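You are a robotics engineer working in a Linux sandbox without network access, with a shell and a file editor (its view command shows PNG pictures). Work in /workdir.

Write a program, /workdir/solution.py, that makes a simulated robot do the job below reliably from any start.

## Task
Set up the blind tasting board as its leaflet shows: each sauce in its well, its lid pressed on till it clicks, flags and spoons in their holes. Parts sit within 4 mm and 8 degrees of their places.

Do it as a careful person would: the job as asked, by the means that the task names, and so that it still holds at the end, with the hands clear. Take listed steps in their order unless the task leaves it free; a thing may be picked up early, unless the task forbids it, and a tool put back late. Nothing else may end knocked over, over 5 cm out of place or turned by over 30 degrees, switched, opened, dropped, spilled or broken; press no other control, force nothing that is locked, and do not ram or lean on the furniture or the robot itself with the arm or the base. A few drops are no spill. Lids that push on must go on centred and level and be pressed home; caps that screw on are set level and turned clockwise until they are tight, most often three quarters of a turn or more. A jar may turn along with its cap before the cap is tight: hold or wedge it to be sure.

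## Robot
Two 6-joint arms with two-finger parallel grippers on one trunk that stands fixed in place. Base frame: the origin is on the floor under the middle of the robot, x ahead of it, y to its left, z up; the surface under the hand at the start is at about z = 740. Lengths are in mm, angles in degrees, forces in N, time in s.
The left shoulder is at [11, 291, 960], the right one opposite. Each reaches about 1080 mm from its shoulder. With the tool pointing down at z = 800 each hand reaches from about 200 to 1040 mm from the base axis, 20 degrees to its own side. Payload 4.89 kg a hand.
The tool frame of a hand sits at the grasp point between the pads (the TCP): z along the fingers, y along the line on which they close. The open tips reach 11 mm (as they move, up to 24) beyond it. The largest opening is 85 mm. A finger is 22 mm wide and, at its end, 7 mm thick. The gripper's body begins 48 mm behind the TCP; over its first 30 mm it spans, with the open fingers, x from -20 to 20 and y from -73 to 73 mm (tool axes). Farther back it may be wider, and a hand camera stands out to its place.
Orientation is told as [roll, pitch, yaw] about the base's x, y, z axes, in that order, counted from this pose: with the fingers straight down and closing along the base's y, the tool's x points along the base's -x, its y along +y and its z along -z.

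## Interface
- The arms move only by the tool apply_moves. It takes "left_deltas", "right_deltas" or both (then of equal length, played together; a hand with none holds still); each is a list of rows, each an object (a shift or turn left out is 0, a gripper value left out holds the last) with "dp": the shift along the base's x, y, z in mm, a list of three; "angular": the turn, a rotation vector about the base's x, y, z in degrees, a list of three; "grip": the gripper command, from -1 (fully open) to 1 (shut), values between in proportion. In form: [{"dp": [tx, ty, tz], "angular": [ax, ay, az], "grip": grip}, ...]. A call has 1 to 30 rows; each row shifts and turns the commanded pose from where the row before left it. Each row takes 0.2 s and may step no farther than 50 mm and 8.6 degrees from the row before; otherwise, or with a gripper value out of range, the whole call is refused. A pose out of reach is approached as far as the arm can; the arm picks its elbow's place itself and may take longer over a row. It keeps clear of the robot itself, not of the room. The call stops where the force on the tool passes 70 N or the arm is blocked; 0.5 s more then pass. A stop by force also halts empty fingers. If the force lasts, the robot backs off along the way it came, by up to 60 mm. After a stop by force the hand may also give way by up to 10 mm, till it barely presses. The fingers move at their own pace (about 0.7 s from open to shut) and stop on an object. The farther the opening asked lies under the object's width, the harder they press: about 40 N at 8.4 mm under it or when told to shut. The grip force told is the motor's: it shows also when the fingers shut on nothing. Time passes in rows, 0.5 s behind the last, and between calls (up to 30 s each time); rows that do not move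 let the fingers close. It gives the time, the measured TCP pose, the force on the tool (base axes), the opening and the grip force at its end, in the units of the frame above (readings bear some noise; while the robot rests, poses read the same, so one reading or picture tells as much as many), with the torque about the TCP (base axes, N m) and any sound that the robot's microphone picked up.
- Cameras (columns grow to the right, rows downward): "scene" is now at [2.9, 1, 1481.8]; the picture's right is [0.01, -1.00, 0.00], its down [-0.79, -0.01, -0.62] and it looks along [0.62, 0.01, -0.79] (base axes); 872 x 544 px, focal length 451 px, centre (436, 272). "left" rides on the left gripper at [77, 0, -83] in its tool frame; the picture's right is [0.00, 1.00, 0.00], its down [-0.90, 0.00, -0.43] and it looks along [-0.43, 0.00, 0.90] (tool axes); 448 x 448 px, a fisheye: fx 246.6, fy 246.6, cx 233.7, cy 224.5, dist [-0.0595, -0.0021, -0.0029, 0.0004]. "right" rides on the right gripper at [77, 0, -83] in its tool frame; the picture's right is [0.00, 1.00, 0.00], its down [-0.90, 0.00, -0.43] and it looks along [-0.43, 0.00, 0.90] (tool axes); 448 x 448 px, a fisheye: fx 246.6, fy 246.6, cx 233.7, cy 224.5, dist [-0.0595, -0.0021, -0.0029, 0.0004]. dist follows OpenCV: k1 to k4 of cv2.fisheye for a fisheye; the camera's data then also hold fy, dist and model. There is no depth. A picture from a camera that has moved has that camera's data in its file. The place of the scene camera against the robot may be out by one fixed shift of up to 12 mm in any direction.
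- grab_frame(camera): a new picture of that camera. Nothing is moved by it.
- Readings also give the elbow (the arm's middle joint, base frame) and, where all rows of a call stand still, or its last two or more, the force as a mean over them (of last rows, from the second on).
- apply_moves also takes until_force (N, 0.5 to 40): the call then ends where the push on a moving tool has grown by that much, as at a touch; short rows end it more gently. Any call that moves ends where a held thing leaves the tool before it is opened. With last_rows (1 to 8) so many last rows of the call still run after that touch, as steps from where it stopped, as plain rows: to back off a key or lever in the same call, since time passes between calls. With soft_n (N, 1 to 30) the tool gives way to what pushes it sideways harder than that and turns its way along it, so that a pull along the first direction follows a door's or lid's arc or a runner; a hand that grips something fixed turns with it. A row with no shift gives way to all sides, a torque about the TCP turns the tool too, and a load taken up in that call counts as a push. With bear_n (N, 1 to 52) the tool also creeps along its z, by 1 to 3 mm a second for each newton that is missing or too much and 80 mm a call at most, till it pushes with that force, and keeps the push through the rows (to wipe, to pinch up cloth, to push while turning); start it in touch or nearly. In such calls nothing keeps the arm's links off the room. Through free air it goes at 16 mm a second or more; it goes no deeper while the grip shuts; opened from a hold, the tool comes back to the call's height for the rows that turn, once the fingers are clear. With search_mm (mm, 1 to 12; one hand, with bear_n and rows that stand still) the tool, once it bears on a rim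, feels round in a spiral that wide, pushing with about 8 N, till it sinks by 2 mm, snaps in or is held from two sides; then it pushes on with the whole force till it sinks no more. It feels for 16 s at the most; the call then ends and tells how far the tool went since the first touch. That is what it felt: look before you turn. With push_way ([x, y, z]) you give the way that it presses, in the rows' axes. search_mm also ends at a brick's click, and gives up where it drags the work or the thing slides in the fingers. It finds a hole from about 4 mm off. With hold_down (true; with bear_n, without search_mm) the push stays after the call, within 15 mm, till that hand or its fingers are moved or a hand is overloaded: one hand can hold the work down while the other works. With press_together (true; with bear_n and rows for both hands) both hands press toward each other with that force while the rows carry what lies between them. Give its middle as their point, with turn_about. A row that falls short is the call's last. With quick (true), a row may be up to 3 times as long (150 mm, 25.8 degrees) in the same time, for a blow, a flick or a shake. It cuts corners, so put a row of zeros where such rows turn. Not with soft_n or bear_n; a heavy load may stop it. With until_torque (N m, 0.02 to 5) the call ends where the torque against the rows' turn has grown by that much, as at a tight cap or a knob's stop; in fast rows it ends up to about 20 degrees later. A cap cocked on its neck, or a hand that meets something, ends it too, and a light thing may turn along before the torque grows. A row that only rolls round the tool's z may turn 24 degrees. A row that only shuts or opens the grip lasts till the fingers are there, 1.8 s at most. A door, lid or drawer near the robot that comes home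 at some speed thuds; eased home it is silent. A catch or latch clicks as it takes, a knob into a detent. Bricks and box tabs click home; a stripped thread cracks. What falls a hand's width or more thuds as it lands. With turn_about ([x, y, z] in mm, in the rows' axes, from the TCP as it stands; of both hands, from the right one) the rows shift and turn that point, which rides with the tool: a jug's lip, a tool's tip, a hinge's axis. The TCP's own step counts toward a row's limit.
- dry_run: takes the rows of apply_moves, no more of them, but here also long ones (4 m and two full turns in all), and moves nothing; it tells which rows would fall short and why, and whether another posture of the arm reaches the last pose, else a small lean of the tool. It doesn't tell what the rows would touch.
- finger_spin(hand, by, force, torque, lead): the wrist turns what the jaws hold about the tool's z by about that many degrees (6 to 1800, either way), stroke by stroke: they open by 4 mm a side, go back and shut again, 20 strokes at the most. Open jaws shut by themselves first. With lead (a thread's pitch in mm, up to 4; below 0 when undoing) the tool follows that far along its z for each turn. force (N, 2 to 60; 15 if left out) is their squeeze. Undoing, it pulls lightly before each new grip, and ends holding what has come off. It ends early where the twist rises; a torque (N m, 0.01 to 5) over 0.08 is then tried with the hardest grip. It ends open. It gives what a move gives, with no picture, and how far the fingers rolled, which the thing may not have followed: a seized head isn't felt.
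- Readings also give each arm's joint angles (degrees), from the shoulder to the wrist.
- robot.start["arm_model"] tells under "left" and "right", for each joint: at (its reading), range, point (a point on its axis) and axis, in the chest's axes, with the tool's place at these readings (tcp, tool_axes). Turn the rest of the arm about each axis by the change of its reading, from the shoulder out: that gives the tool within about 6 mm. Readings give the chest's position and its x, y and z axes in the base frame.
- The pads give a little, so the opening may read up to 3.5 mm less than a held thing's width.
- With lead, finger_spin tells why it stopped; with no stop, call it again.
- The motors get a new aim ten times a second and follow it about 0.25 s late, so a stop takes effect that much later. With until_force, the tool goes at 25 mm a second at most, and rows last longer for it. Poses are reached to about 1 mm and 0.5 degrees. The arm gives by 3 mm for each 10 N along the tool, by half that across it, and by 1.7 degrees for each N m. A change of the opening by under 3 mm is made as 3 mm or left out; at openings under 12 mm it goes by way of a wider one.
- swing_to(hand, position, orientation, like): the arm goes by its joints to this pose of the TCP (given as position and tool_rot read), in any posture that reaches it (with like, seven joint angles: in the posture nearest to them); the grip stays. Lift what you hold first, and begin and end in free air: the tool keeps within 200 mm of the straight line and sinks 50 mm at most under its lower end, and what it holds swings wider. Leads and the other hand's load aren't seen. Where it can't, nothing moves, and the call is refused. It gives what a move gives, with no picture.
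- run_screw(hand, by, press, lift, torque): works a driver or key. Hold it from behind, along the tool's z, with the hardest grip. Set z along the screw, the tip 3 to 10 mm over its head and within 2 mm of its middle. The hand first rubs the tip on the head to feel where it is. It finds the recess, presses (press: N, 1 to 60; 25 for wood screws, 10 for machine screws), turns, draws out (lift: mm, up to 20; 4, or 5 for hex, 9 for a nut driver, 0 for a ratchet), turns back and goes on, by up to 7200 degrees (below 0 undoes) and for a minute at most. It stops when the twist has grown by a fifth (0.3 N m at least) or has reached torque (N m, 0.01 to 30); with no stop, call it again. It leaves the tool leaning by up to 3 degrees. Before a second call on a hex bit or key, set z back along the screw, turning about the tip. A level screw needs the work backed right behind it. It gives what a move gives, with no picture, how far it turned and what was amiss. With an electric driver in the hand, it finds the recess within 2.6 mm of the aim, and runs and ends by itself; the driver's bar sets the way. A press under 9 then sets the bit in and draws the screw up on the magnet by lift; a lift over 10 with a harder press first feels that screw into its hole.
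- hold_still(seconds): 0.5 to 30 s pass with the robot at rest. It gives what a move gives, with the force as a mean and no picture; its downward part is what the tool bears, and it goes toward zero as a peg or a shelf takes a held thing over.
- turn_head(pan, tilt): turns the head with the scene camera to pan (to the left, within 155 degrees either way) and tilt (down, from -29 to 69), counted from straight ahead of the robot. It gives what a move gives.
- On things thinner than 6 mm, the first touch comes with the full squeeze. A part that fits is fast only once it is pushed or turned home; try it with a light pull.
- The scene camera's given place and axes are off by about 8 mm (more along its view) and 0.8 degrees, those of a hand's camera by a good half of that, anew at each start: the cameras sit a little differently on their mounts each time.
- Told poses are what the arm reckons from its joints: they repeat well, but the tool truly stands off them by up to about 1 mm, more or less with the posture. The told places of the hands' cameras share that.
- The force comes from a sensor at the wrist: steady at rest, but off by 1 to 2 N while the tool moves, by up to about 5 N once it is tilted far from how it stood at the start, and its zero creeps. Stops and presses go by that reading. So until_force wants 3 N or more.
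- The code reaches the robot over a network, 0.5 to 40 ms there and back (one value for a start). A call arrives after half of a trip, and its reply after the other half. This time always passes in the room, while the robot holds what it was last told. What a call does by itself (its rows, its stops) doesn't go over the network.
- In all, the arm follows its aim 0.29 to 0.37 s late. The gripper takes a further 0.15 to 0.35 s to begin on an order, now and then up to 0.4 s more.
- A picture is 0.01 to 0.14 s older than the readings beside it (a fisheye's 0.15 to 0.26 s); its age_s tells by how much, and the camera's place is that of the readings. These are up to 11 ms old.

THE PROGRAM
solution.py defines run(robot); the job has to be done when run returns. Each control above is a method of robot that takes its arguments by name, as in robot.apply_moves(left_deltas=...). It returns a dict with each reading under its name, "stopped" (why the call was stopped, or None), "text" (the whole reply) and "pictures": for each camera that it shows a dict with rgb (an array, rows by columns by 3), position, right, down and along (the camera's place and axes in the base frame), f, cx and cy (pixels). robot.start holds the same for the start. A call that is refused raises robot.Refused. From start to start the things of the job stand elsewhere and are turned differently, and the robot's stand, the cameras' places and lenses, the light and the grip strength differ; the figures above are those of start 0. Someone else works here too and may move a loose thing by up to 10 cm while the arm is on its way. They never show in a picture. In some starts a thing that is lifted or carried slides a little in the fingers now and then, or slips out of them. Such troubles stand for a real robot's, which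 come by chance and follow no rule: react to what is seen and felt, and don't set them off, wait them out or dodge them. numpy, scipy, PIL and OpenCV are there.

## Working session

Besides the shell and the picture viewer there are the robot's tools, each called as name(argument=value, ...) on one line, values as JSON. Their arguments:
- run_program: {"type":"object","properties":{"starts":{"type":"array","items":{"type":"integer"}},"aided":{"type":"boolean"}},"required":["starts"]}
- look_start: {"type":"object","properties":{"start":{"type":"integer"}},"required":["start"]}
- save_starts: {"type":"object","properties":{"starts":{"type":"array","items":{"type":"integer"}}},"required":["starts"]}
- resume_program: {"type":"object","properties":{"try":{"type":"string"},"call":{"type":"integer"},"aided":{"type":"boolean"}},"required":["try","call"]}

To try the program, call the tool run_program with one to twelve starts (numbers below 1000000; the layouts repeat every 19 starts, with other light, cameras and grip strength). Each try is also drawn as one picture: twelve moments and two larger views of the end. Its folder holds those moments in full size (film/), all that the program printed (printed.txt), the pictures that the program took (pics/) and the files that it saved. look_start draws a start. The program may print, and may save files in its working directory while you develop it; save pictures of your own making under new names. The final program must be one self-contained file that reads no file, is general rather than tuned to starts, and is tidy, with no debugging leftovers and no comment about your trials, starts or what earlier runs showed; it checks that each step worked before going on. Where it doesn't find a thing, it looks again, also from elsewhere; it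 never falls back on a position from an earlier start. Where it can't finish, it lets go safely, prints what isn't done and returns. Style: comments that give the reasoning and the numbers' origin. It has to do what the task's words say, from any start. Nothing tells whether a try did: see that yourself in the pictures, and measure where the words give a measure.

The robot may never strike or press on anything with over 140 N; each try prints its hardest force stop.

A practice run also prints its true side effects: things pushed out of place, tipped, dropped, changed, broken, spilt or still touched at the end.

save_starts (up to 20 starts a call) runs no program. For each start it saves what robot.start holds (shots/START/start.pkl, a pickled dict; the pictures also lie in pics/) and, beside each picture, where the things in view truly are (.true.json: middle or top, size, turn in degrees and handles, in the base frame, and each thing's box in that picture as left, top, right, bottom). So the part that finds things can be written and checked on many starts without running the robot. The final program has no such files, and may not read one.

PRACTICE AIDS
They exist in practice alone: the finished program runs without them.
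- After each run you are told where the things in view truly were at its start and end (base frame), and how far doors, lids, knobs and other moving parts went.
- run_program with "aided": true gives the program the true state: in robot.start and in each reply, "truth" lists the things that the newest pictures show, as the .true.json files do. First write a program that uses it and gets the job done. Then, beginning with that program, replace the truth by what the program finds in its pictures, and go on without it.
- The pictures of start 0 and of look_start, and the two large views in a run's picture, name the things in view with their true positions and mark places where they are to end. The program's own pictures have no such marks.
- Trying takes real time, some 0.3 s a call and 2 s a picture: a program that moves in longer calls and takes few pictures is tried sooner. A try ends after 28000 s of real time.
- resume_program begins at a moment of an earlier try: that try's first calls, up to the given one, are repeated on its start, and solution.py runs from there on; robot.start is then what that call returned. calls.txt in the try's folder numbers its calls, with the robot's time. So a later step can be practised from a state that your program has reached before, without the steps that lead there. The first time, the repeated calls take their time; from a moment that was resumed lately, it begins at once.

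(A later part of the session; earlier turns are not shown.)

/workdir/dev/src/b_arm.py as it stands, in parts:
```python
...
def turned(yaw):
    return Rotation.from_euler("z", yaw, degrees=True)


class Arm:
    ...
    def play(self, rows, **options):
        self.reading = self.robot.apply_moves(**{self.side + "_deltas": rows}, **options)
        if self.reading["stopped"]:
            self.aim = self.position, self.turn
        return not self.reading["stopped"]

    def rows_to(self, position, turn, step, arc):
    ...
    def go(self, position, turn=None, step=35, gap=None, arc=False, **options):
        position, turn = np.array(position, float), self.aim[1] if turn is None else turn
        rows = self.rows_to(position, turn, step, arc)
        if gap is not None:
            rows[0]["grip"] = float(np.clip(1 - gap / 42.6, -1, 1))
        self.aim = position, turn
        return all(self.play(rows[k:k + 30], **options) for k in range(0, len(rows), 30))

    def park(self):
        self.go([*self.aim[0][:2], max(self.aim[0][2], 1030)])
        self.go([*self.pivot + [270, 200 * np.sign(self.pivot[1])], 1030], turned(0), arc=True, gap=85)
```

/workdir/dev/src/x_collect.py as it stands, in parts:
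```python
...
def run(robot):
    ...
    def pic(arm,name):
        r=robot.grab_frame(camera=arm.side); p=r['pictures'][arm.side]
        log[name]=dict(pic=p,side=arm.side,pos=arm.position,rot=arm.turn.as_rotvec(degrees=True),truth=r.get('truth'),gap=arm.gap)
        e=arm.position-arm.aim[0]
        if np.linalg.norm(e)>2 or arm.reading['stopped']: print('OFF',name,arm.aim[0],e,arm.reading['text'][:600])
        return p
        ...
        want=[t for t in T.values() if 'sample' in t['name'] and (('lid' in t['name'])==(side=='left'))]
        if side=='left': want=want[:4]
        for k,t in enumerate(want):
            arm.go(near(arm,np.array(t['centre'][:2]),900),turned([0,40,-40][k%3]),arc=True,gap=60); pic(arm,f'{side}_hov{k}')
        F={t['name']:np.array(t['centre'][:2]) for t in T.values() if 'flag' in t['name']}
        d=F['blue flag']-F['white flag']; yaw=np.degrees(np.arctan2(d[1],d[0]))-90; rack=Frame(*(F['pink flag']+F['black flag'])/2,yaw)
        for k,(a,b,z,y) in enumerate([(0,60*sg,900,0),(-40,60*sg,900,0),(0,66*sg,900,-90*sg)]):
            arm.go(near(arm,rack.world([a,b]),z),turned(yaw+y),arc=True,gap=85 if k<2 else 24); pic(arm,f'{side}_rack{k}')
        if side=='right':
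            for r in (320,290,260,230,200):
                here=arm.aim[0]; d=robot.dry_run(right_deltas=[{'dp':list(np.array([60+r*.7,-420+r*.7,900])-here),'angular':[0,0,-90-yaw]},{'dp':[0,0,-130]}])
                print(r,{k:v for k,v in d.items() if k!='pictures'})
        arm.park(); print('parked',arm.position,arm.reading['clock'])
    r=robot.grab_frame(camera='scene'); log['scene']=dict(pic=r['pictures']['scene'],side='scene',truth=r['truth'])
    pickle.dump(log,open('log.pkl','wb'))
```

run_program(starts=[3,10], aided=true)

```text
start 3: the program ran to its end; ended at 88 s after 68 calls; force stops 0; side effects: none; picture: runs/008_start3/film.png
truly, at the start (base frame, mm): barbecue sauce sample middle [665.0, -284.0, 760.0], turned 115.0 degrees; pink flag middle [540.0, -16.0, 786.0], turned -87.0 degrees; mustard sample middle [478.0, -270.0, 760.0], turned 163.0 degrees; blue flag middle [532.0, 116.0, 786.0], turned -88.0 degrees; ketchup sample middle [275.0, -125.0, 760.0], turned 4.0 degrees; white flag middle [543.0, -107.0, 786.0], turned -87.0 degrees; relish sample middle [395.0, -232.0, 760.0], turned 9.0 degrees; purple flag middle [537.0, 69.0, 786.0], turned -88.0 degrees; burger sauce sample middle [246.0, -254.0, 760.0], turned 105.0 degrees; black flag middle [540.0, -64.0, 786.0], turned -87.0 degrees; mayonnaise sample middle [315.0, -267.0, 760.0], turned -170.0 degrees; teal flag middle [536.0, 24.0, 786.0], turned -87.0 degrees; tasting spoon middle [545.0, -150.0, 798.0], turned -87.0 degrees; tasting spoon middle [547.0, -194.0, 798.0], turned -87.0 degrees; sample lid middle [305.0, 348.0, 746.0], turned -176.0 degrees; sample lid middle [641.0, 261.0, 746.0], turned 113.0 degrees
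truly, at the end (base frame, mm): barbecue sauce sample middle [665.0, -284.0, 760.0], turned 115.0 degrees; pink flag middle [540.0, -16.0, 786.0], turned -87.0 degrees; mustard sample middle [478.0, -270.0, 760.0], turned 163.0 degrees; blue flag middle [532.0, 116.0, 786.0], turned -88.0 degrees; ketchup sample middle [275.0, -125.0, 760.0], turned 4.0 degrees; white flag middle [543.0, -107.0, 786.0], turned -87.0 degrees; relish sample middle [395.0, -232.0, 760.0], turned 9.0 degrees; purple flag middle [537.0, 69.0, 786.0], turned -88.0 degrees; burger sauce sample middle [246.0, -254.0, 760.0], turned 105.0 degrees; black flag middle [540.0, -64.0, 786.0], turned -87.0 degrees; mayonnaise sample middle [315.0, -267.0, 760.0], turned -170.0 degrees; teal flag middle [536.0, 24.0, 786.0], turned -87.0 degrees; tasting spoon middle [545.0, -150.0, 798.0], turned -87.0 degrees; tasting spoon middle [547.0, -194.0, 798.0], turned -87.0 degrees; sample lid middle [305.0, 348.0, 746.0], turned -176.0 degrees; sample lid middle [641.0, 261.0, 746.0], turned 113.0 degrees
body; short by 22.0 mm and 5.0 degrees; no clear posture reaches the last pose from here; it does with the tool turned by [-11.0, -11.0, 0.0] degrees about the base axes)", 'truth': [{'name': 'barbecue sauce sample', 'centre': [665.0, -284.0, 760.0], 'size': [42.0, 42.0, 41.0], 'yaw': 115.0, 'tilt': 0, 'foot_top_z': [740.0, 781.0]}, {'name': 'pink flag', 'centre': [540.0, -16.0, 786.0], 'size': [28.0, 5.0, 84.0], 'yaw': -87.0, 'tilt': 3, 'foot_top_z': [743.0, 829.0]}, {'name': 'mustard sample', 'centre': [478.0, -270.0, 760.0], 'size': [42.0, 42.0, 41.0], 'yaw': 163.0, 'tilt': 0, 'foot_top_z': [740.0, 781.0]}, {'name': 'blue flag', 'centre': [532.0, 116.0, 786.0], 'size': [28.0, 5.0, 84.0], 'yaw': -88.0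, 'tilt': 4, 'foot_top_z': [743.0, 829.0]}, {'name': 'ketchup sample', 'centre': [275.0, -125.0, 760.0], 'size': [42.0, 42.0, 41.0], 'yaw': 4.0, 'tilt': 0, 'foot_top_z': [740.0, 781.0]}, {'name': 'white flag', 'centre': [543.0, -107.0, 786.0], 'size': [28.0, 5.0, 84.0], 'yaw': -87.0, 'tilt': 3, 'foot_top_z': [743.0, 829.0]}, {'name': 'relish sample', 'centre': [395.0, -232.0, 760.0], 'size': [42.0, 42.0, 41.0], 'yaw': 9.0, 'tilt': 0, 'foot_top_z': [740.0, 781.0]}, {'name': 'purple flag', 'centre': [537.0, 69.0, 786.0], 'size': [28.0, 5.0, 84.0], 'yaw': -88.0, 'tilt': 4, 'foot_top_z': [743.0, 829.0]}, {'name': 'burger sauce sample', 'centre': [246.0, -254.0, 760.0], 'size': [42.0, 42.0, 41.0], 'yaw': 105.0, 'tilt': 0, 'foot_top_z': [740.0, 781.0]}, {'name': 'black flag', 'centre': [540.0, -64.0, 786.0], 'size': [28.0, 5.0, 84.0], 'yaw': -87.0, 'tilt': 3, 'foot_top_z': [743.0, 829.0]}, {'name': 'mayonnaise sample', 'centre': [315.0, -267.0, 760.0], 'size': [42.0, 42.0, 41.0], 'yaw': -170.0, 'tilt': 0, 'foot_top_z': [740.0, 781.0]}, {'name': 'teal flag', 'centre': [536.0, 24.0, 786.0], 'size': [28.0, 5.0, 84.0], 'yaw': -87.0, 'tilt': 3, 'foot_top_z': [743.0, 829.0]}, {'name': 'tasting spoon', 'centre': [545.0, -150.0, 798.0], 'size': [22.0, 6.0, 108.0], 'yaw': -87.0, 'tilt': 0, 'foot_top_z': [744.0, 852.0]}, {'name': 'tasting spoon', 'centre': [547.0, -194.0, 798.0], 'size': [22.0, 6.0, 108.0], 'yaw': -87.0, 'tilt': 0, 'foot_top_z': [744.0, 852.0]}, {'name': 'sample lid', 'centre': [305.0, 348.0, 746.0], 'size': [46.0, 46.0, 12.0], 'yaw': -176.0, 'tilt': 0, 'foot_top_z': [740.0, 752.0]}, {'name': 'sample lid', 'centre': [641.0, 261.0, 746.0], 'size': [46.0, 46.0, 12.0], 'yaw': 113.0, 'tilt': 0, 'foot_top_z': [740.0, 752.0]}]}
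parked [ 328.7 -618.1 1030. ] 87.8

start 10: the program ran to its end; ended at 89 s after 68 calls; force stops 0; side effects: none; picture: runs/008_start10/film.png
truly, at the start (base frame, mm): barbecue sauce sample middle [505.0, -78.0, 760.0], turned 82.0 degrees; pink flag middle [783.0, -17.0, 786.0], turned -94.0 degrees; mustard sample middle [578.0, -257.0, 760.0], turned -108.0 degrees; blue flag middle [789.0, 115.0, 786.0], turned -94.0 degrees; ketchup sample middle [538.0, -330.0, 760.0], turned 75.0 degrees; white flag middle [776.0, -108.0, 786.0], turned -94.0 degrees; relish sample middle [492.0, -209.0, 760.0], turned 158.0 degrees; purple flag middle [790.0, 67.0, 786.0], turned -94.0 degrees; burger sauce sample middle [655.0, -275.0, 760.0], turned -27.0 degrees; black flag middle [778.0, -65.0, 786.0], turned -94.0 degrees; mayonnaise sample middle [747.0, -326.0, 760.0], turned -85.0 degrees; teal flag middle [784.0, 23.0, 786.0], turned -94.0 degrees; tasting spoon middle [773.0, -151.0, 798.0], turned -94.0 degrees; tasting spoon middle [771.0, -194.0, 798.0], turned -94.0 degrees; sample lid middle [574.0, 239.0, 746.0], turned -123.0 degrees; sample lid middle [508.0, 29.0, 746.0], turned 107.0 degrees
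truly, at the end (base frame, mm): barbecue sauce sample middle [505.0, -78.0, 760.0], turned 82.0 degrees; pink flag middle [783.0, -17.0, 786.0], turned -94.0 degrees; mustard sample middle [578.0, -257.0, 760.0], turned -108.0 degrees; blue flag middle [789.0, 115.0, 786.0], turned -94.0 degrees; ketchup sample middle [538.0, -330.0, 760.0], turned 75.0 degrees; white flag middle [776.0, -108.0, 786.0], turned -94.0 degrees; relish sample middle [492.0, -209.0, 760.0], turned 158.0 degrees; purple flag middle [790.0, 67.0, 786.0], turned -94.0 degrees; burger sauce sample middle [655.0, -275.0, 760.0], turned -27.0 degrees; black flag middle [778.0, -65.0, 786.0], turned -94.0 degrees; mayonnaise sample middle [747.0, -326.0, 760.0], turned -85.0 degrees; teal flag middle [784.0, 23.0, 786.0], turned -94.0 degrees; tasting spoon middle [773.0, -151.0, 798.0], turned -94.0 degrees; tasting spoon middle [771.0, -194.0, 798.0], turned -94.0 degrees; sample lid middle [574.0, 239.0, 746.0], turned -123.0 degrees; sample lid middle [508.0, 29.0, 746.0], turned 107.0 degrees
body; short by 20.0 mm and 3.0 degrees; no clear posture reaches the last pose from here; it does with the tool turned by [-11.0, -11.0, 0.0] degrees about the base axes)", 'truth': [{'name': 'barbecue sauce sample', 'centre': [505.0, -78.0, 760.0], 'size': [42.0, 42.0, 41.0], 'yaw': 82.0, 'tilt': 0, 'foot_top_z': [740.0, 781.0]}, {'name': 'pink flag', 'centre': [783.0, -17.0, 786.0], 'size': [28.0, 5.0, 84.0], 'yaw': -94.0, 'tilt': 3, 'foot_top_z': [743.0, 829.0]}, {'name': 'mustard sample', 'centre': [578.0, -257.0, 760.0], 'size': [42.0, 42.0, 41.0], 'yaw': -108.0, 'tilt': 0, 'foot_top_z': [740.0, 781.0]}, {'name': 'blue flag', 'centre': [789.0, 115.0, 786.0], 'size': [28.0, 5.0, 84.0], 'yaw': -94.0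, 'tilt': 4, 'foot_top_z': [743.0, 829.0]}, {'name': 'ketchup sample', 'centre': [538.0, -330.0, 760.0], 'size': [42.0, 42.0, 41.0], 'yaw': 75.0, 'tilt': 0, 'foot_top_z': [740.0, 781.0]}, {'name': 'white flag', 'centre': [776.0, -108.0, 786.0], 'size': [28.0, 5.0, 84.0], 'yaw': -94.0, 'tilt': 3, 'foot_top_z': [743.0, 829.0]}, {'name': 'relish sample', 'centre': [492.0, -209.0, 760.0], 'size': [42.0, 42.0, 41.0], 'yaw': 158.0, 'tilt': 0, 'foot_top_z': [740.0, 781.0]}, {'name': 'purple flag', 'centre': [790.0, 67.0, 786.0], 'size': [28.0, 5.0, 84.0], 'yaw': -94.0, 'tilt': 4, 'foot_top_z': [743.0, 829.0]}, {'name': 'burger sauce sample', 'centre': [655.0, -275.0, 760.0], 'size': [42.0, 42.0, 41.0], 'yaw': -27.0, 'tilt': 0, 'foot_top_z': [740.0, 781.0]}, {'name': 'black flag', 'centre': [778.0, -65.0, 786.0], 'size': [28.0, 5.0, 84.0], 'yaw': -94.0, 'tilt': 3, 'foot_top_z': [743.0, 829.0]}, {'name': 'mayonnaise sample', 'centre': [747.0, -326.0, 760.0], 'size': [42.0, 42.0, 41.0], 'yaw': -85.0, 'tilt': 0, 'foot_top_z': [740.0, 781.0]}, {'name': 'teal flag', 'centre': [784.0, 23.0, 786.0], 'size': [28.0, 5.0, 84.0], 'yaw': -94.0, 'tilt': 3, 'foot_top_z': [743.0, 829.0]}, {'name': 'tasting spoon', 'centre': [773.0, -151.0, 798.0], 'size': [22.0, 6.0, 108.0], 'yaw': -94.0, 'tilt': 0, 'foot_top_z': [744.0, 852.0]}, {'name': 'tasting spoon', 'centre': [771.0, -194.0, 798.0], 'size': [22.0, 6.0, 108.0], 'yaw': -94.0, 'tilt': 0, 'foot_top_z': [744.0, 852.0]}, {'name': 'sample lid', 'centre': [574.0, 239.0, 746.0], 'size': [46.0, 46.0, 12.0], 'yaw': -123.0, 'tilt': 0, 'foot_top_z': [740.0, 752.0]}, {'name': 'sample lid', 'centre': [508.0, 29.0, 746.0], 'size': [46.0, 46.0, 12.0], 'yaw': 107.0, 'tilt': 0, 'foot_top_z': [740.0, 752.0]}]}
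parked [ 332.  -619.7 1029.9] 88.7
```

```bash
cd /workdir; for k in 3 10; do sed "s/'truth.*//" runs/008_start$k/printed.txt | cut -c1-700; done
```

```text
coarse [397.5  37.5] 0.0
left [ 1.37 -5.79 -3.36 -0.89  0.74 -1.17] [400.6   37.88] 1.69 0.41 [30, 30, 30, 30]
parked [ 328.3  619.6 1029.7] 40.1
right [ 6.42  2.58 -8.08  0.86 -1.43  0.12] [402.39  38.33] -0.26 0.33 [29, 30, 28, 30]
OFF right_hov2 [ 275. -125.  900.] [-2.1  0.9  0.2] clock: 68.8
left_position: [328.5, 619.9, 1029.7]
left_tool_rot: [0.1, -0.1, -0.4]
left_force: [-0.3, -0.9, -0.7]
left_torque: [0.13, -0.04, -0.02]
left_finger_gap: 85.2
left_gripper_force: 0.0
left_joint angles: [-60.3, -24.9, 0.0, 125.7, 101.0, 90.0, -60.6]
left_elbow: [-22.9, 261.0, 1346.0]
right_position: [272.9, -124.1, 900.2]
right_tool_rot: [-0.1, 0.1, -40.0]
right_force: [0.3, -0.1, -0.4]
right_torque: [0.02, 0.06, 0.02]
right_finger_gap: 60.5
right_gripper_force: 0.1
right_joint angles: [32.6, -10.0, 0.0, 137.0, 126.9, 89.9, 72.6]
right_elbow: [-6.1, -454.0, 1379.3]
right joints allow
OFF right_hov3 [ 395. -232.  900.] [-2.4  0.7  0.3] clock: 70.8
left_position: [328.6, 619.9, 1029.7]
left_tool_rot: [0.1, -0.1, -0.4]
left_force: [0.1, -1.1, -0.9]
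left_torque: [0.16, 0.0, -0.02]
left_finger_gap: 85.2
left_gripper_force: 0.0
left_joint angles: [-60.3, -24.9, 0.0, 125.7, 101.0, 90.0, -60.7]
left_elbow: [-22.9, 261.0, 1346.0]
right_position: [392.6, -231.3, 900.3]
right_tool_rot: [0.0, 0.1, -0.1]
right_force: [0.5, 0.1, 0.0]
right_torque: [-0.06, 0.08, 0.03]
right_finger_gap: 60.5
right_gripper_force: 0.2
right_joint angles: [9.1, -7.0, 0.0, 134.6, 127.5, 90.0, 9.1]
right_elbow: [8.0, -420.9, 1381.9]
right joints allow a turn ab
320 {'stopped': None, 'text': 'every row is in reach', 'every row is in reach': '', 
290 {'stopped': None, 'text': 'every row is in reach', 'every row is in reach': '', 
260 {'stopped': None, 'text': "right hand would fall short: row 2 (row 2: the arm would meet the robot's body; short by 43.0 mm and 0.0 degrees; no clear posture reaches the last pose from here; it does with the tool turned by [-15.0, 0.0, 0.0] degrees about the base axes)", 'right hand would fall short': "row 2 (row 2: the arm would meet the robot's body; short by 43.0 mm and 0.0 degrees; no clear posture reaches the last pose from here; it does with the tool turned by [-15.0, 0.0, 0.0] degrees about the base axes)", 
230 {'stopped': None, 'text': "right hand would fall short: row 2 (row 2: the arm would meet the robot's body; short by 103.0 mm and 0.0 degrees; another posture of the arm reaches the last pose)", 'right hand would fall short': "row 2 (row 2: the arm would meet the robot's body; short by 103.0 mm and 0.0 degrees; another posture of the arm reaches the last pose)", 
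200 {'stopped': None, 'text': "right hand would fall short: row 1, 2 (row 1: the arm would meet the robot's body; short by 22.0 mm and 5.0 degrees; no clear posture reaches the last pose from here; it does with the tool turned by [-11.0, -11.0, 0.0] degrees about the base axes)", 'right hand would fall short': "row 1, 2 (row 1: the arm would meet the robot's body; short by 22.0 mm and 5.0 degrees; no clear posture reaches the last pose from here; it does with the tool turned by [-11.0, -11.0, 0.0] degrees about the base axes)", 
parked [ 328.7 -618.1 1030. ] 87.8
coarse [657.5  25. ] 0.0
left [-2.82 -1.65  5.35  0.76  1.67 -0.89] [651.23  38.29] 1.08 0.16 [29, 30, 30, 30]
parked [ 331.3  621.1 1029.3] 40.7
OFF right_cal2 [681.7840934    8.85487589 900.        ] [ 1.1159066  -1.55487589  1.4       ] clock: 51.8
left_position: [331.5, 621.2, 1029.8]
left_tool_rot: [0.1, -0.2, 0.0]
left_force: [0.6, 0.1, -0.4]
left_torque: [-0.04, 0.09, 0.0]
left_finger_gap: 84.7
left_gripper_force: 0.0
left_joint angles: [-60.0, -24.4, 0.0, 125.5, 101.3, 89.9, -60.1]
left_elbow: [-22.1, 265.0, 1347.0]
right_position: [682.9, 7.3, 901.4]
right_tool_rot: [0.0, -0.1, 1.0]
right_force: [-0.3, -0.2, -0.1]
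right_torque: [0.0, -0.06, 0.01]
right_finger_gap: 85.3
right_gripper_force: 0.0
right_joint angles: [24.3, 40.7, 0.0, 70.2, 110.8, 90.1, 23.2]
right_elbow: [310.1, -299.9, 1282.1]
right joints allow a turn ab
right [ 4.39  0.68  0.13 -0.03 -0.54  1.  ] [653.69  37.48] -0.93 0.18 [28, 30, 30, 29]
OFF right_hov5 [ 747. -326.  900.] [2.  0.7 0.7] clock: 76.1
left_position: [331.5, 621.2, 1029.8]
left_tool_rot: [0.1, -0.2, 0.0]
left_force: [0.0, -0.2, -0.4]
left_torque: [0.02, 0.0, 0.0]
left_finger_gap: 84.7
left_gripper_force: 0.1
left_joint angles: [-60.0, -24.4, 0.0, 125.5, 101.3, 89.9, -60.1]
left_elbow: [-21.9, 264.8, 1346.9]
right_position: [749.0, -325.3, 900.7]
right_tool_rot: [0.0, 0.2, -40.1]
right_force: [0.1, -0.1, 0.1]
right_torque: [0.0, 0.0, -0.01]
right_finger_gap: 60.5
right_gripper_force: 0.1
right_joint angles: [-3.3, 33.0, 0.0, 83.3, 116.1, 89.8, 36.8]
right_elbow: [291.0, -425.9, 1315.8]
right joints allow a turn ab
OFF right_rack0 [ 777.00817047 -100.89830654  900.        ] [1.59182953 1.59830654 0.5       ] clock: 78.2
left_position: [331.4, 621.4, 1029.7]
left_tool_rot: [0.1, -0.2, 0.0]
left_force: [0.0, 0.6, -0.4]
left_torque: [-0.08, 0.01, 0.01]
left_finger_gap: 84.7
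left_gripper_force: 0.0
left_joint angles: [-60.0, -24.4, 0.0, 125.5, 101.3, 89.9, -60.0]
left_elbow: [-21.9, 264.8, 1346.9]
right_position: [778.6, -99.3, 900.5]
right_tool_rot: [-0.1, 0.2, -3.4]
right_force: [0.0, -0.2, -0.1]
right_torque: [0.04, -0.04, -0.01]
right_finger_gap: 85.3
right_gripper_force: 0.1
right_joint angles: [14.3, 45.3, 0.0, 62.0, 107.0, 90.1, 17.7]
right_elbow: [350.9, -339.0, 1259.1]
right joints allow a tu
320 {'stopped': None, 'text': 'every row is in reach', 'every row is in reach': '', 
290 {'stopped': None, 'text': 'every row is in reach', 'every row is in reach': '', 
260 {'stopped': None, 'text': "right hand would fall short: row 2 (row 2: the arm would meet the robot's body; short by 39.0 mm and 0.0 degrees; no clear posture reaches the last pose from here; it does with the tool turned by [-15.0, 0.0, 0.0] degrees about the base axes)", 'right hand would fall short': "row 2 (row 2: the arm would meet the robot's body; short by 39.0 mm and 0.0 degrees; no clear posture reaches the last pose from here; it does with the tool turned by [-15.0, 0.0, 0.0] degrees about the base axes)", 
230 {'stopped': None, 'text': "right hand would fall short: row 2 (row 2: the arm would meet the robot's body; short by 76.0 mm and 0.0 degrees; another posture of the arm reaches the last pose)", 'right hand would fall short': "row 2 (row 2: the arm would meet the robot's body; short by 76.0 mm and 0.0 degrees; another posture of the arm reaches the last pose)", 
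200 {'stopped': None, 'text': "right hand would fall short: row 1, 2 (row 1: the arm would meet the robot's body; short by 20.0 mm and 3.0 degrees; no clear posture reaches the last pose from here; it does with the tool turned by [-11.0, -11.0, 0.0] degrees about the base axes)", 'right hand would fall short': "row 1, 2 (row 1: the arm would meet the robot's body; short by 20.0 mm and 3.0 degrees; no clear posture reaches the last pose from here; it does with the tool turned by [-11.0, -11.0, 0.0] degrees about the base axes)", 
parked [ 332.  -619.7 1029.9] 88.7
```

```bash
cd /workdir/dev; cat > src/x_reach.py <<'E'


import re
def run(robot):
    np.set_printoptions(precision=2,suppress=True)
    arms={s:Arm(robot,s) for s in ('right','left')}
    arms['left'].park(); a=arms['right']
    for k,(p,y) in enumerate([([450,0,1000],0),([430,0,900],80),([500,-200,900],0),([500,-200,860],0),([400,0,900],-40),([400,-100,900],0)]):
        a.go(p,turned(y)); out=[(a.position-p).round(1)]
        for i in range(3):
            a.play([{}]); out.append((a.position-p).round(1))
        print(*out)
    for k,(p,y) in enumerate([([450,0,1000],0),([430,0,900],80),([500,-200,900],0),([500,-200,860],0),([400,0,900],-40),([400,-100,900],0)]):
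        rows=a.rows_to(np.array(p,float),turned(y),35,False); a.aim=np.array(p,float),turned(y); a.play(rows+[{}]*2); out=[(a.position-p).round(1)]
        for i in range(2):
            a.play([{}]); out.append((a.position-p).round(1))
        print('tail',*out)
    a.park()
    for side,sg in (('right',1),):
        a=arms[side]; a.go([500,-100*sg,900],turned(0),arc=True)
        for yaw in (0,90,-90):
            print(side,yaw)
            for x in (860,820,780,400,360,320,290,260,230,200):
                line=''
                for y in range(460,-461,-40):
                    d=robot.dry_run(**{side+'_deltas':[{'dp':list(np.array([x,y,900])-a.aim[0]),'angular':[0,0,yaw]},{'dp':[0,0,-136]}]})
                    t=d['text']; line+='.' if 'every row' in t else 'B' if 'body' in t else 'A' if 'other' in t and 'meet' in t else '#'
                print(x,line)
E
cat src/a_head.py src/b_arm.py src/x_reach.py > ../solution.py
```

```text
(no output)
```

run_program(starts=[3])

```text
start 3: the program ran to its end; ended at 85 s after 767 calls; force stops 0; side effects: none; picture: runs/009_start3/film.png
truly, at the start (base frame, mm): barbecue sauce sample middle [665.0, -284.0, 760.0], turned 115.0 degrees; pink flag middle [540.0, -16.0, 786.0], turned -87.0 degrees; mustard sample middle [478.0, -270.0, 760.0], turned 163.0 degrees; blue flag middle [532.0, 116.0, 786.0], turned -88.0 degrees; ketchup sample middle [275.0, -125.0, 760.0], turned 4.0 degrees; white flag middle [543.0, -107.0, 786.0], turned -87.0 degrees; relish sample middle [395.0, -232.0, 760.0], turned 9.0 degrees; purple flag middle [537.0, 69.0, 786.0], turned -88.0 degrees; burger sauce sample middle [246.0, -254.0, 760.0], turned 105.0 degrees; black flag middle [540.0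, -64.0, 786.0], turned -87.0 degrees; mayonnaise sample middle [315.0, -267.0, 760.0], turned -170.0 degrees; teal flag middle [536.0, 24.0, 786.0], turned -87.0 degrees; tasting spoon middle [545.0, -150.0, 798.0], turned -87.0 degrees; tasting spoon middle [547.0, -194.0, 798.0], turned -87.0 degrees; sample lid middle [305.0, 348.0, 746.0], turned -176.0 degrees; sample lid middle [641.0, 261.0, 746.0], turned 113.0 degrees
truly, at the end (base frame, mm): barbecue sauce sample middle [665.0, -284.0, 760.0], turned 115.0 degrees; pink flag middle [540.0, -16.0, 786.0], turned -87.0 degrees; mustard sample middle [478.0, -270.0, 760.0], turned 163.0 degrees; blue flag middle [532.0, 116.0, 786.0], turned -88.0 degrees; ketchup sample middle [275.0, -125.0, 760.0], turned 4.0 degrees; white flag middle [543.0, -107.0, 786.0], turned -87.0 degrees; relish sample middle [395.0, -232.0, 760.0], turned 9.0 degrees; purple flag middle [537.0, 69.0, 786.0], turned -88.0 degrees; burger sauce sample middle [246.0, -254.0, 760.0], turned 105.0 degrees; black flag middle [540.0, -64.0, 786.0], turned -87.0 degrees; mayonnaise sample middle [315.0, -267.0, 760.0], turned -170.0 degrees; teal flag middle [536.0, 24.0, 786.0], turned -87.0 degrees; tasting spoon middle [545.0, -150.0, 798.0], turned -87.0 degrees; tasting spoon middle [547.0, -194.0, 798.0], turned -87.0 degrees; sample lid middle [305.0, 348.0, 746.0], turned -176.0 degrees; sample lid middle [641.0, 261.0, 746.0], turned 113.0 degrees
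[ 0.2  0.4 -0.5] [ 0.2  0.1 -0.5] [ 0.2  0.1 -0.5] [ 0.2  0.1 -0.5]
[ 0.7 -0.4 -0.2] [ 0.6 -0.5 -0.3] [ 0.6 -0.5 -0.3] [ 0.6 -0.5 -0.3]
[ 1.2 -0.6 -0.3] [ 1.1 -0.3 -0.4] [ 1.1 -0.3 -0.4] [ 1.1 -0.3 -0.4]
[ 1.2 -0.2 -0.1] [ 1.2 -0.2  0. ] [ 1.2 -0.2  0. ] [ 1.2 -0.2  0. ]
[ 0.4  0.2 -1. ] [ 0.8  0.1 -0.9] [ 0.8  0.1 -0.9] [ 0.8  0.1 -0.9]
[ 0.2 -0.7 -0.8] [ 0.2 -0.5 -0.8] [ 0.2 -0.5 -0.8] [ 0.2 -0.5 -0.8]
tail [ 1.1 -0.3 -0.3] [ 1.1 -0.4 -0.3] [ 1.1 -0.4 -0.3]
tail [ 0.8 -0.5 -0.4] [ 0.8 -0.6 -0.4] [ 0.8 -0.6 -0.4]
tail [ 1.1 -0.7 -0.7] [ 1.1 -0.7 -0.7] [ 1.1 -0.7 -0.7]
tail [ 0.9 -0.4 -0.7] [ 1.  -0.4 -0.6] [ 0.9 -0.4 -0.6]
tail [ 0.9 -0.1 -0.7] [ 0.9 -0.1 -0.6] [ 0.9 -0.1 -0.6]
tail [ 1.3 -0.1 -0.6] [ 1.3 -0.1 -0.7] [ 1.3 -0.1 -0.6]
right 0
860 ############............
820 ##########..............
780 #########...............
400 #.......................
360 #.......................
320 AAAAAA..............BBBB
290 AAAAAA.............BBBBB
260 AAAAAA............BBBBBB
230 AAAAAAA..........BBBBBBB
200 AAAAAAA..........BBBBBBB
right 90
860 ############............
820 ##########..............
780 #########...............
400 #.......................
360 #.......................
320 #AAA................BBBB
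290 AAAAAA.............BBBBB
260 AAAAAA............BBBBBB
230 AAAAAAABBBBBBBBBBBBBBBBB
200 AAAAAAABBBBBBBBBBBBBBBBB
right -90
860 ############............
820 ##########..............
780 #########...............
400 #.......................
360 #.......................
320 #AAA................BBBB
290 AAAAAA.............BBBBB
260 AAAAAAA...........BBBBBB
230 AAAAAAAABBBBBBBBBBBBBBBB
200 AAAAAAAABBBBBBBBBBBBBBBB
```

```bash
cd /workdir; cat runs/009_start3/printed.txt
```

```text
[ 0.2  0.4 -0.5] [ 0.2  0.1 -0.5] [ 0.2  0.1 -0.5] [ 0.2  0.1 -0.5]
[ 0.7 -0.4 -0.2] [ 0.6 -0.5 -0.3] [ 0.6 -0.5 -0.3] [ 0.6 -0.5 -0.3]
[ 1.2 -0.6 -0.3] [ 1.1 -0.3 -0.4] [ 1.1 -0.3 -0.4] [ 1.1 -0.3 -0.4]
[ 1.2 -0.2 -0.1] [ 1.2 -0.2  0. ] [ 1.2 -0.2  0. ] [ 1.2 -0.2  0. ]
[ 0.4  0.2 -1. ] [ 0.8  0.1 -0.9] [ 0.8  0.1 -0.9] [ 0.8  0.1 -0.9]
[ 0.2 -0.7 -0.8] [ 0.2 -0.5 -0.8] [ 0.2 -0.5 -0.8] [ 0.2 -0.5 -0.8]
tail [ 1.1 -0.3 -0.3] [ 1.1 -0.4 -0.3] [ 1.1 -0.4 -0.3]
tail [ 0.8 -0.5 -0.4] [ 0.8 -0.6 -0.4] [ 0.8 -0.6 -0.4]
tail [ 1.1 -0.7 -0.7] [ 1.1 -0.7 -0.7] [ 1.1 -0.7 -0.7]
tail [ 0.9 -0.4 -0.7] [ 1.  -0.4 -0.6] [ 0.9 -0.4 -0.6]
tail [ 0.9 -0.1 -0.7] [ 0.9 -0.1 -0.6] [ 0.9 -0.1 -0.6]
tail [ 1.3 -0.1 -0.6] [ 1.3 -0.1 -0.7] [ 1.3 -0.1 -0.6]
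right 0
860 ############............
820 ##########..............
780 #########...............
400 #.......................
360 #.......................
320 AAAAAA..............BBBB
290 AAAAAA.............BBBBB
260 AAAAAA............BBBBBB
230 AAAAAAA..........BBBBBBB
200 AAAAAAA..........BBBBBBB
right 90
860 ############............
820 ##########..............
780 #########...............
400 #.......................
360 #.......................
320 #AAA................BBBB
290 AAAAAA.............BBBBB
260 AAAAAA............BBBBBB
230 AAAAAAABBBBBBBBBBBBBBBBB
200 AAAAAAABBBBBBBBBBBBBBBBB
right -90
860 ############............
820 ##########..............
780 #########...............
400 #.......................
360 #.......................
320 #AAA................BBBB
290 AAAAAA.............BBBBB
260 AAAAAAA...........BBBBBB
230 AAAAAAAABBBBBBBBBBBBBBBB
200 AAAAAAAABBBBBBBBBBBBBBBB
```

```bash
cd /workdir/dev; python - <<'E'
s=open('src/x_collect.py').read()
s=s.replace("        r=robot.grab_frame(camera=arm.side); p=","        arm.play([{}]); r=robot.grab_frame(camera=arm.side); p=")
a=s.index("        if side=='right':\n            for r in"); b=s.index("        arm.park(); print")
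s=s[:a]+s[b:]
s=s.replace("arm.reading['text'][:600]","arm.reading['stopped']").replace("; print('parked',arm.position,arm.reading['clock'])","")
open('src/x_collect.py','w').write(s)
E
cat src/a_head.py src/b_arm.py src/x_collect.py > ../solution.py
```

```text
(no output)
```

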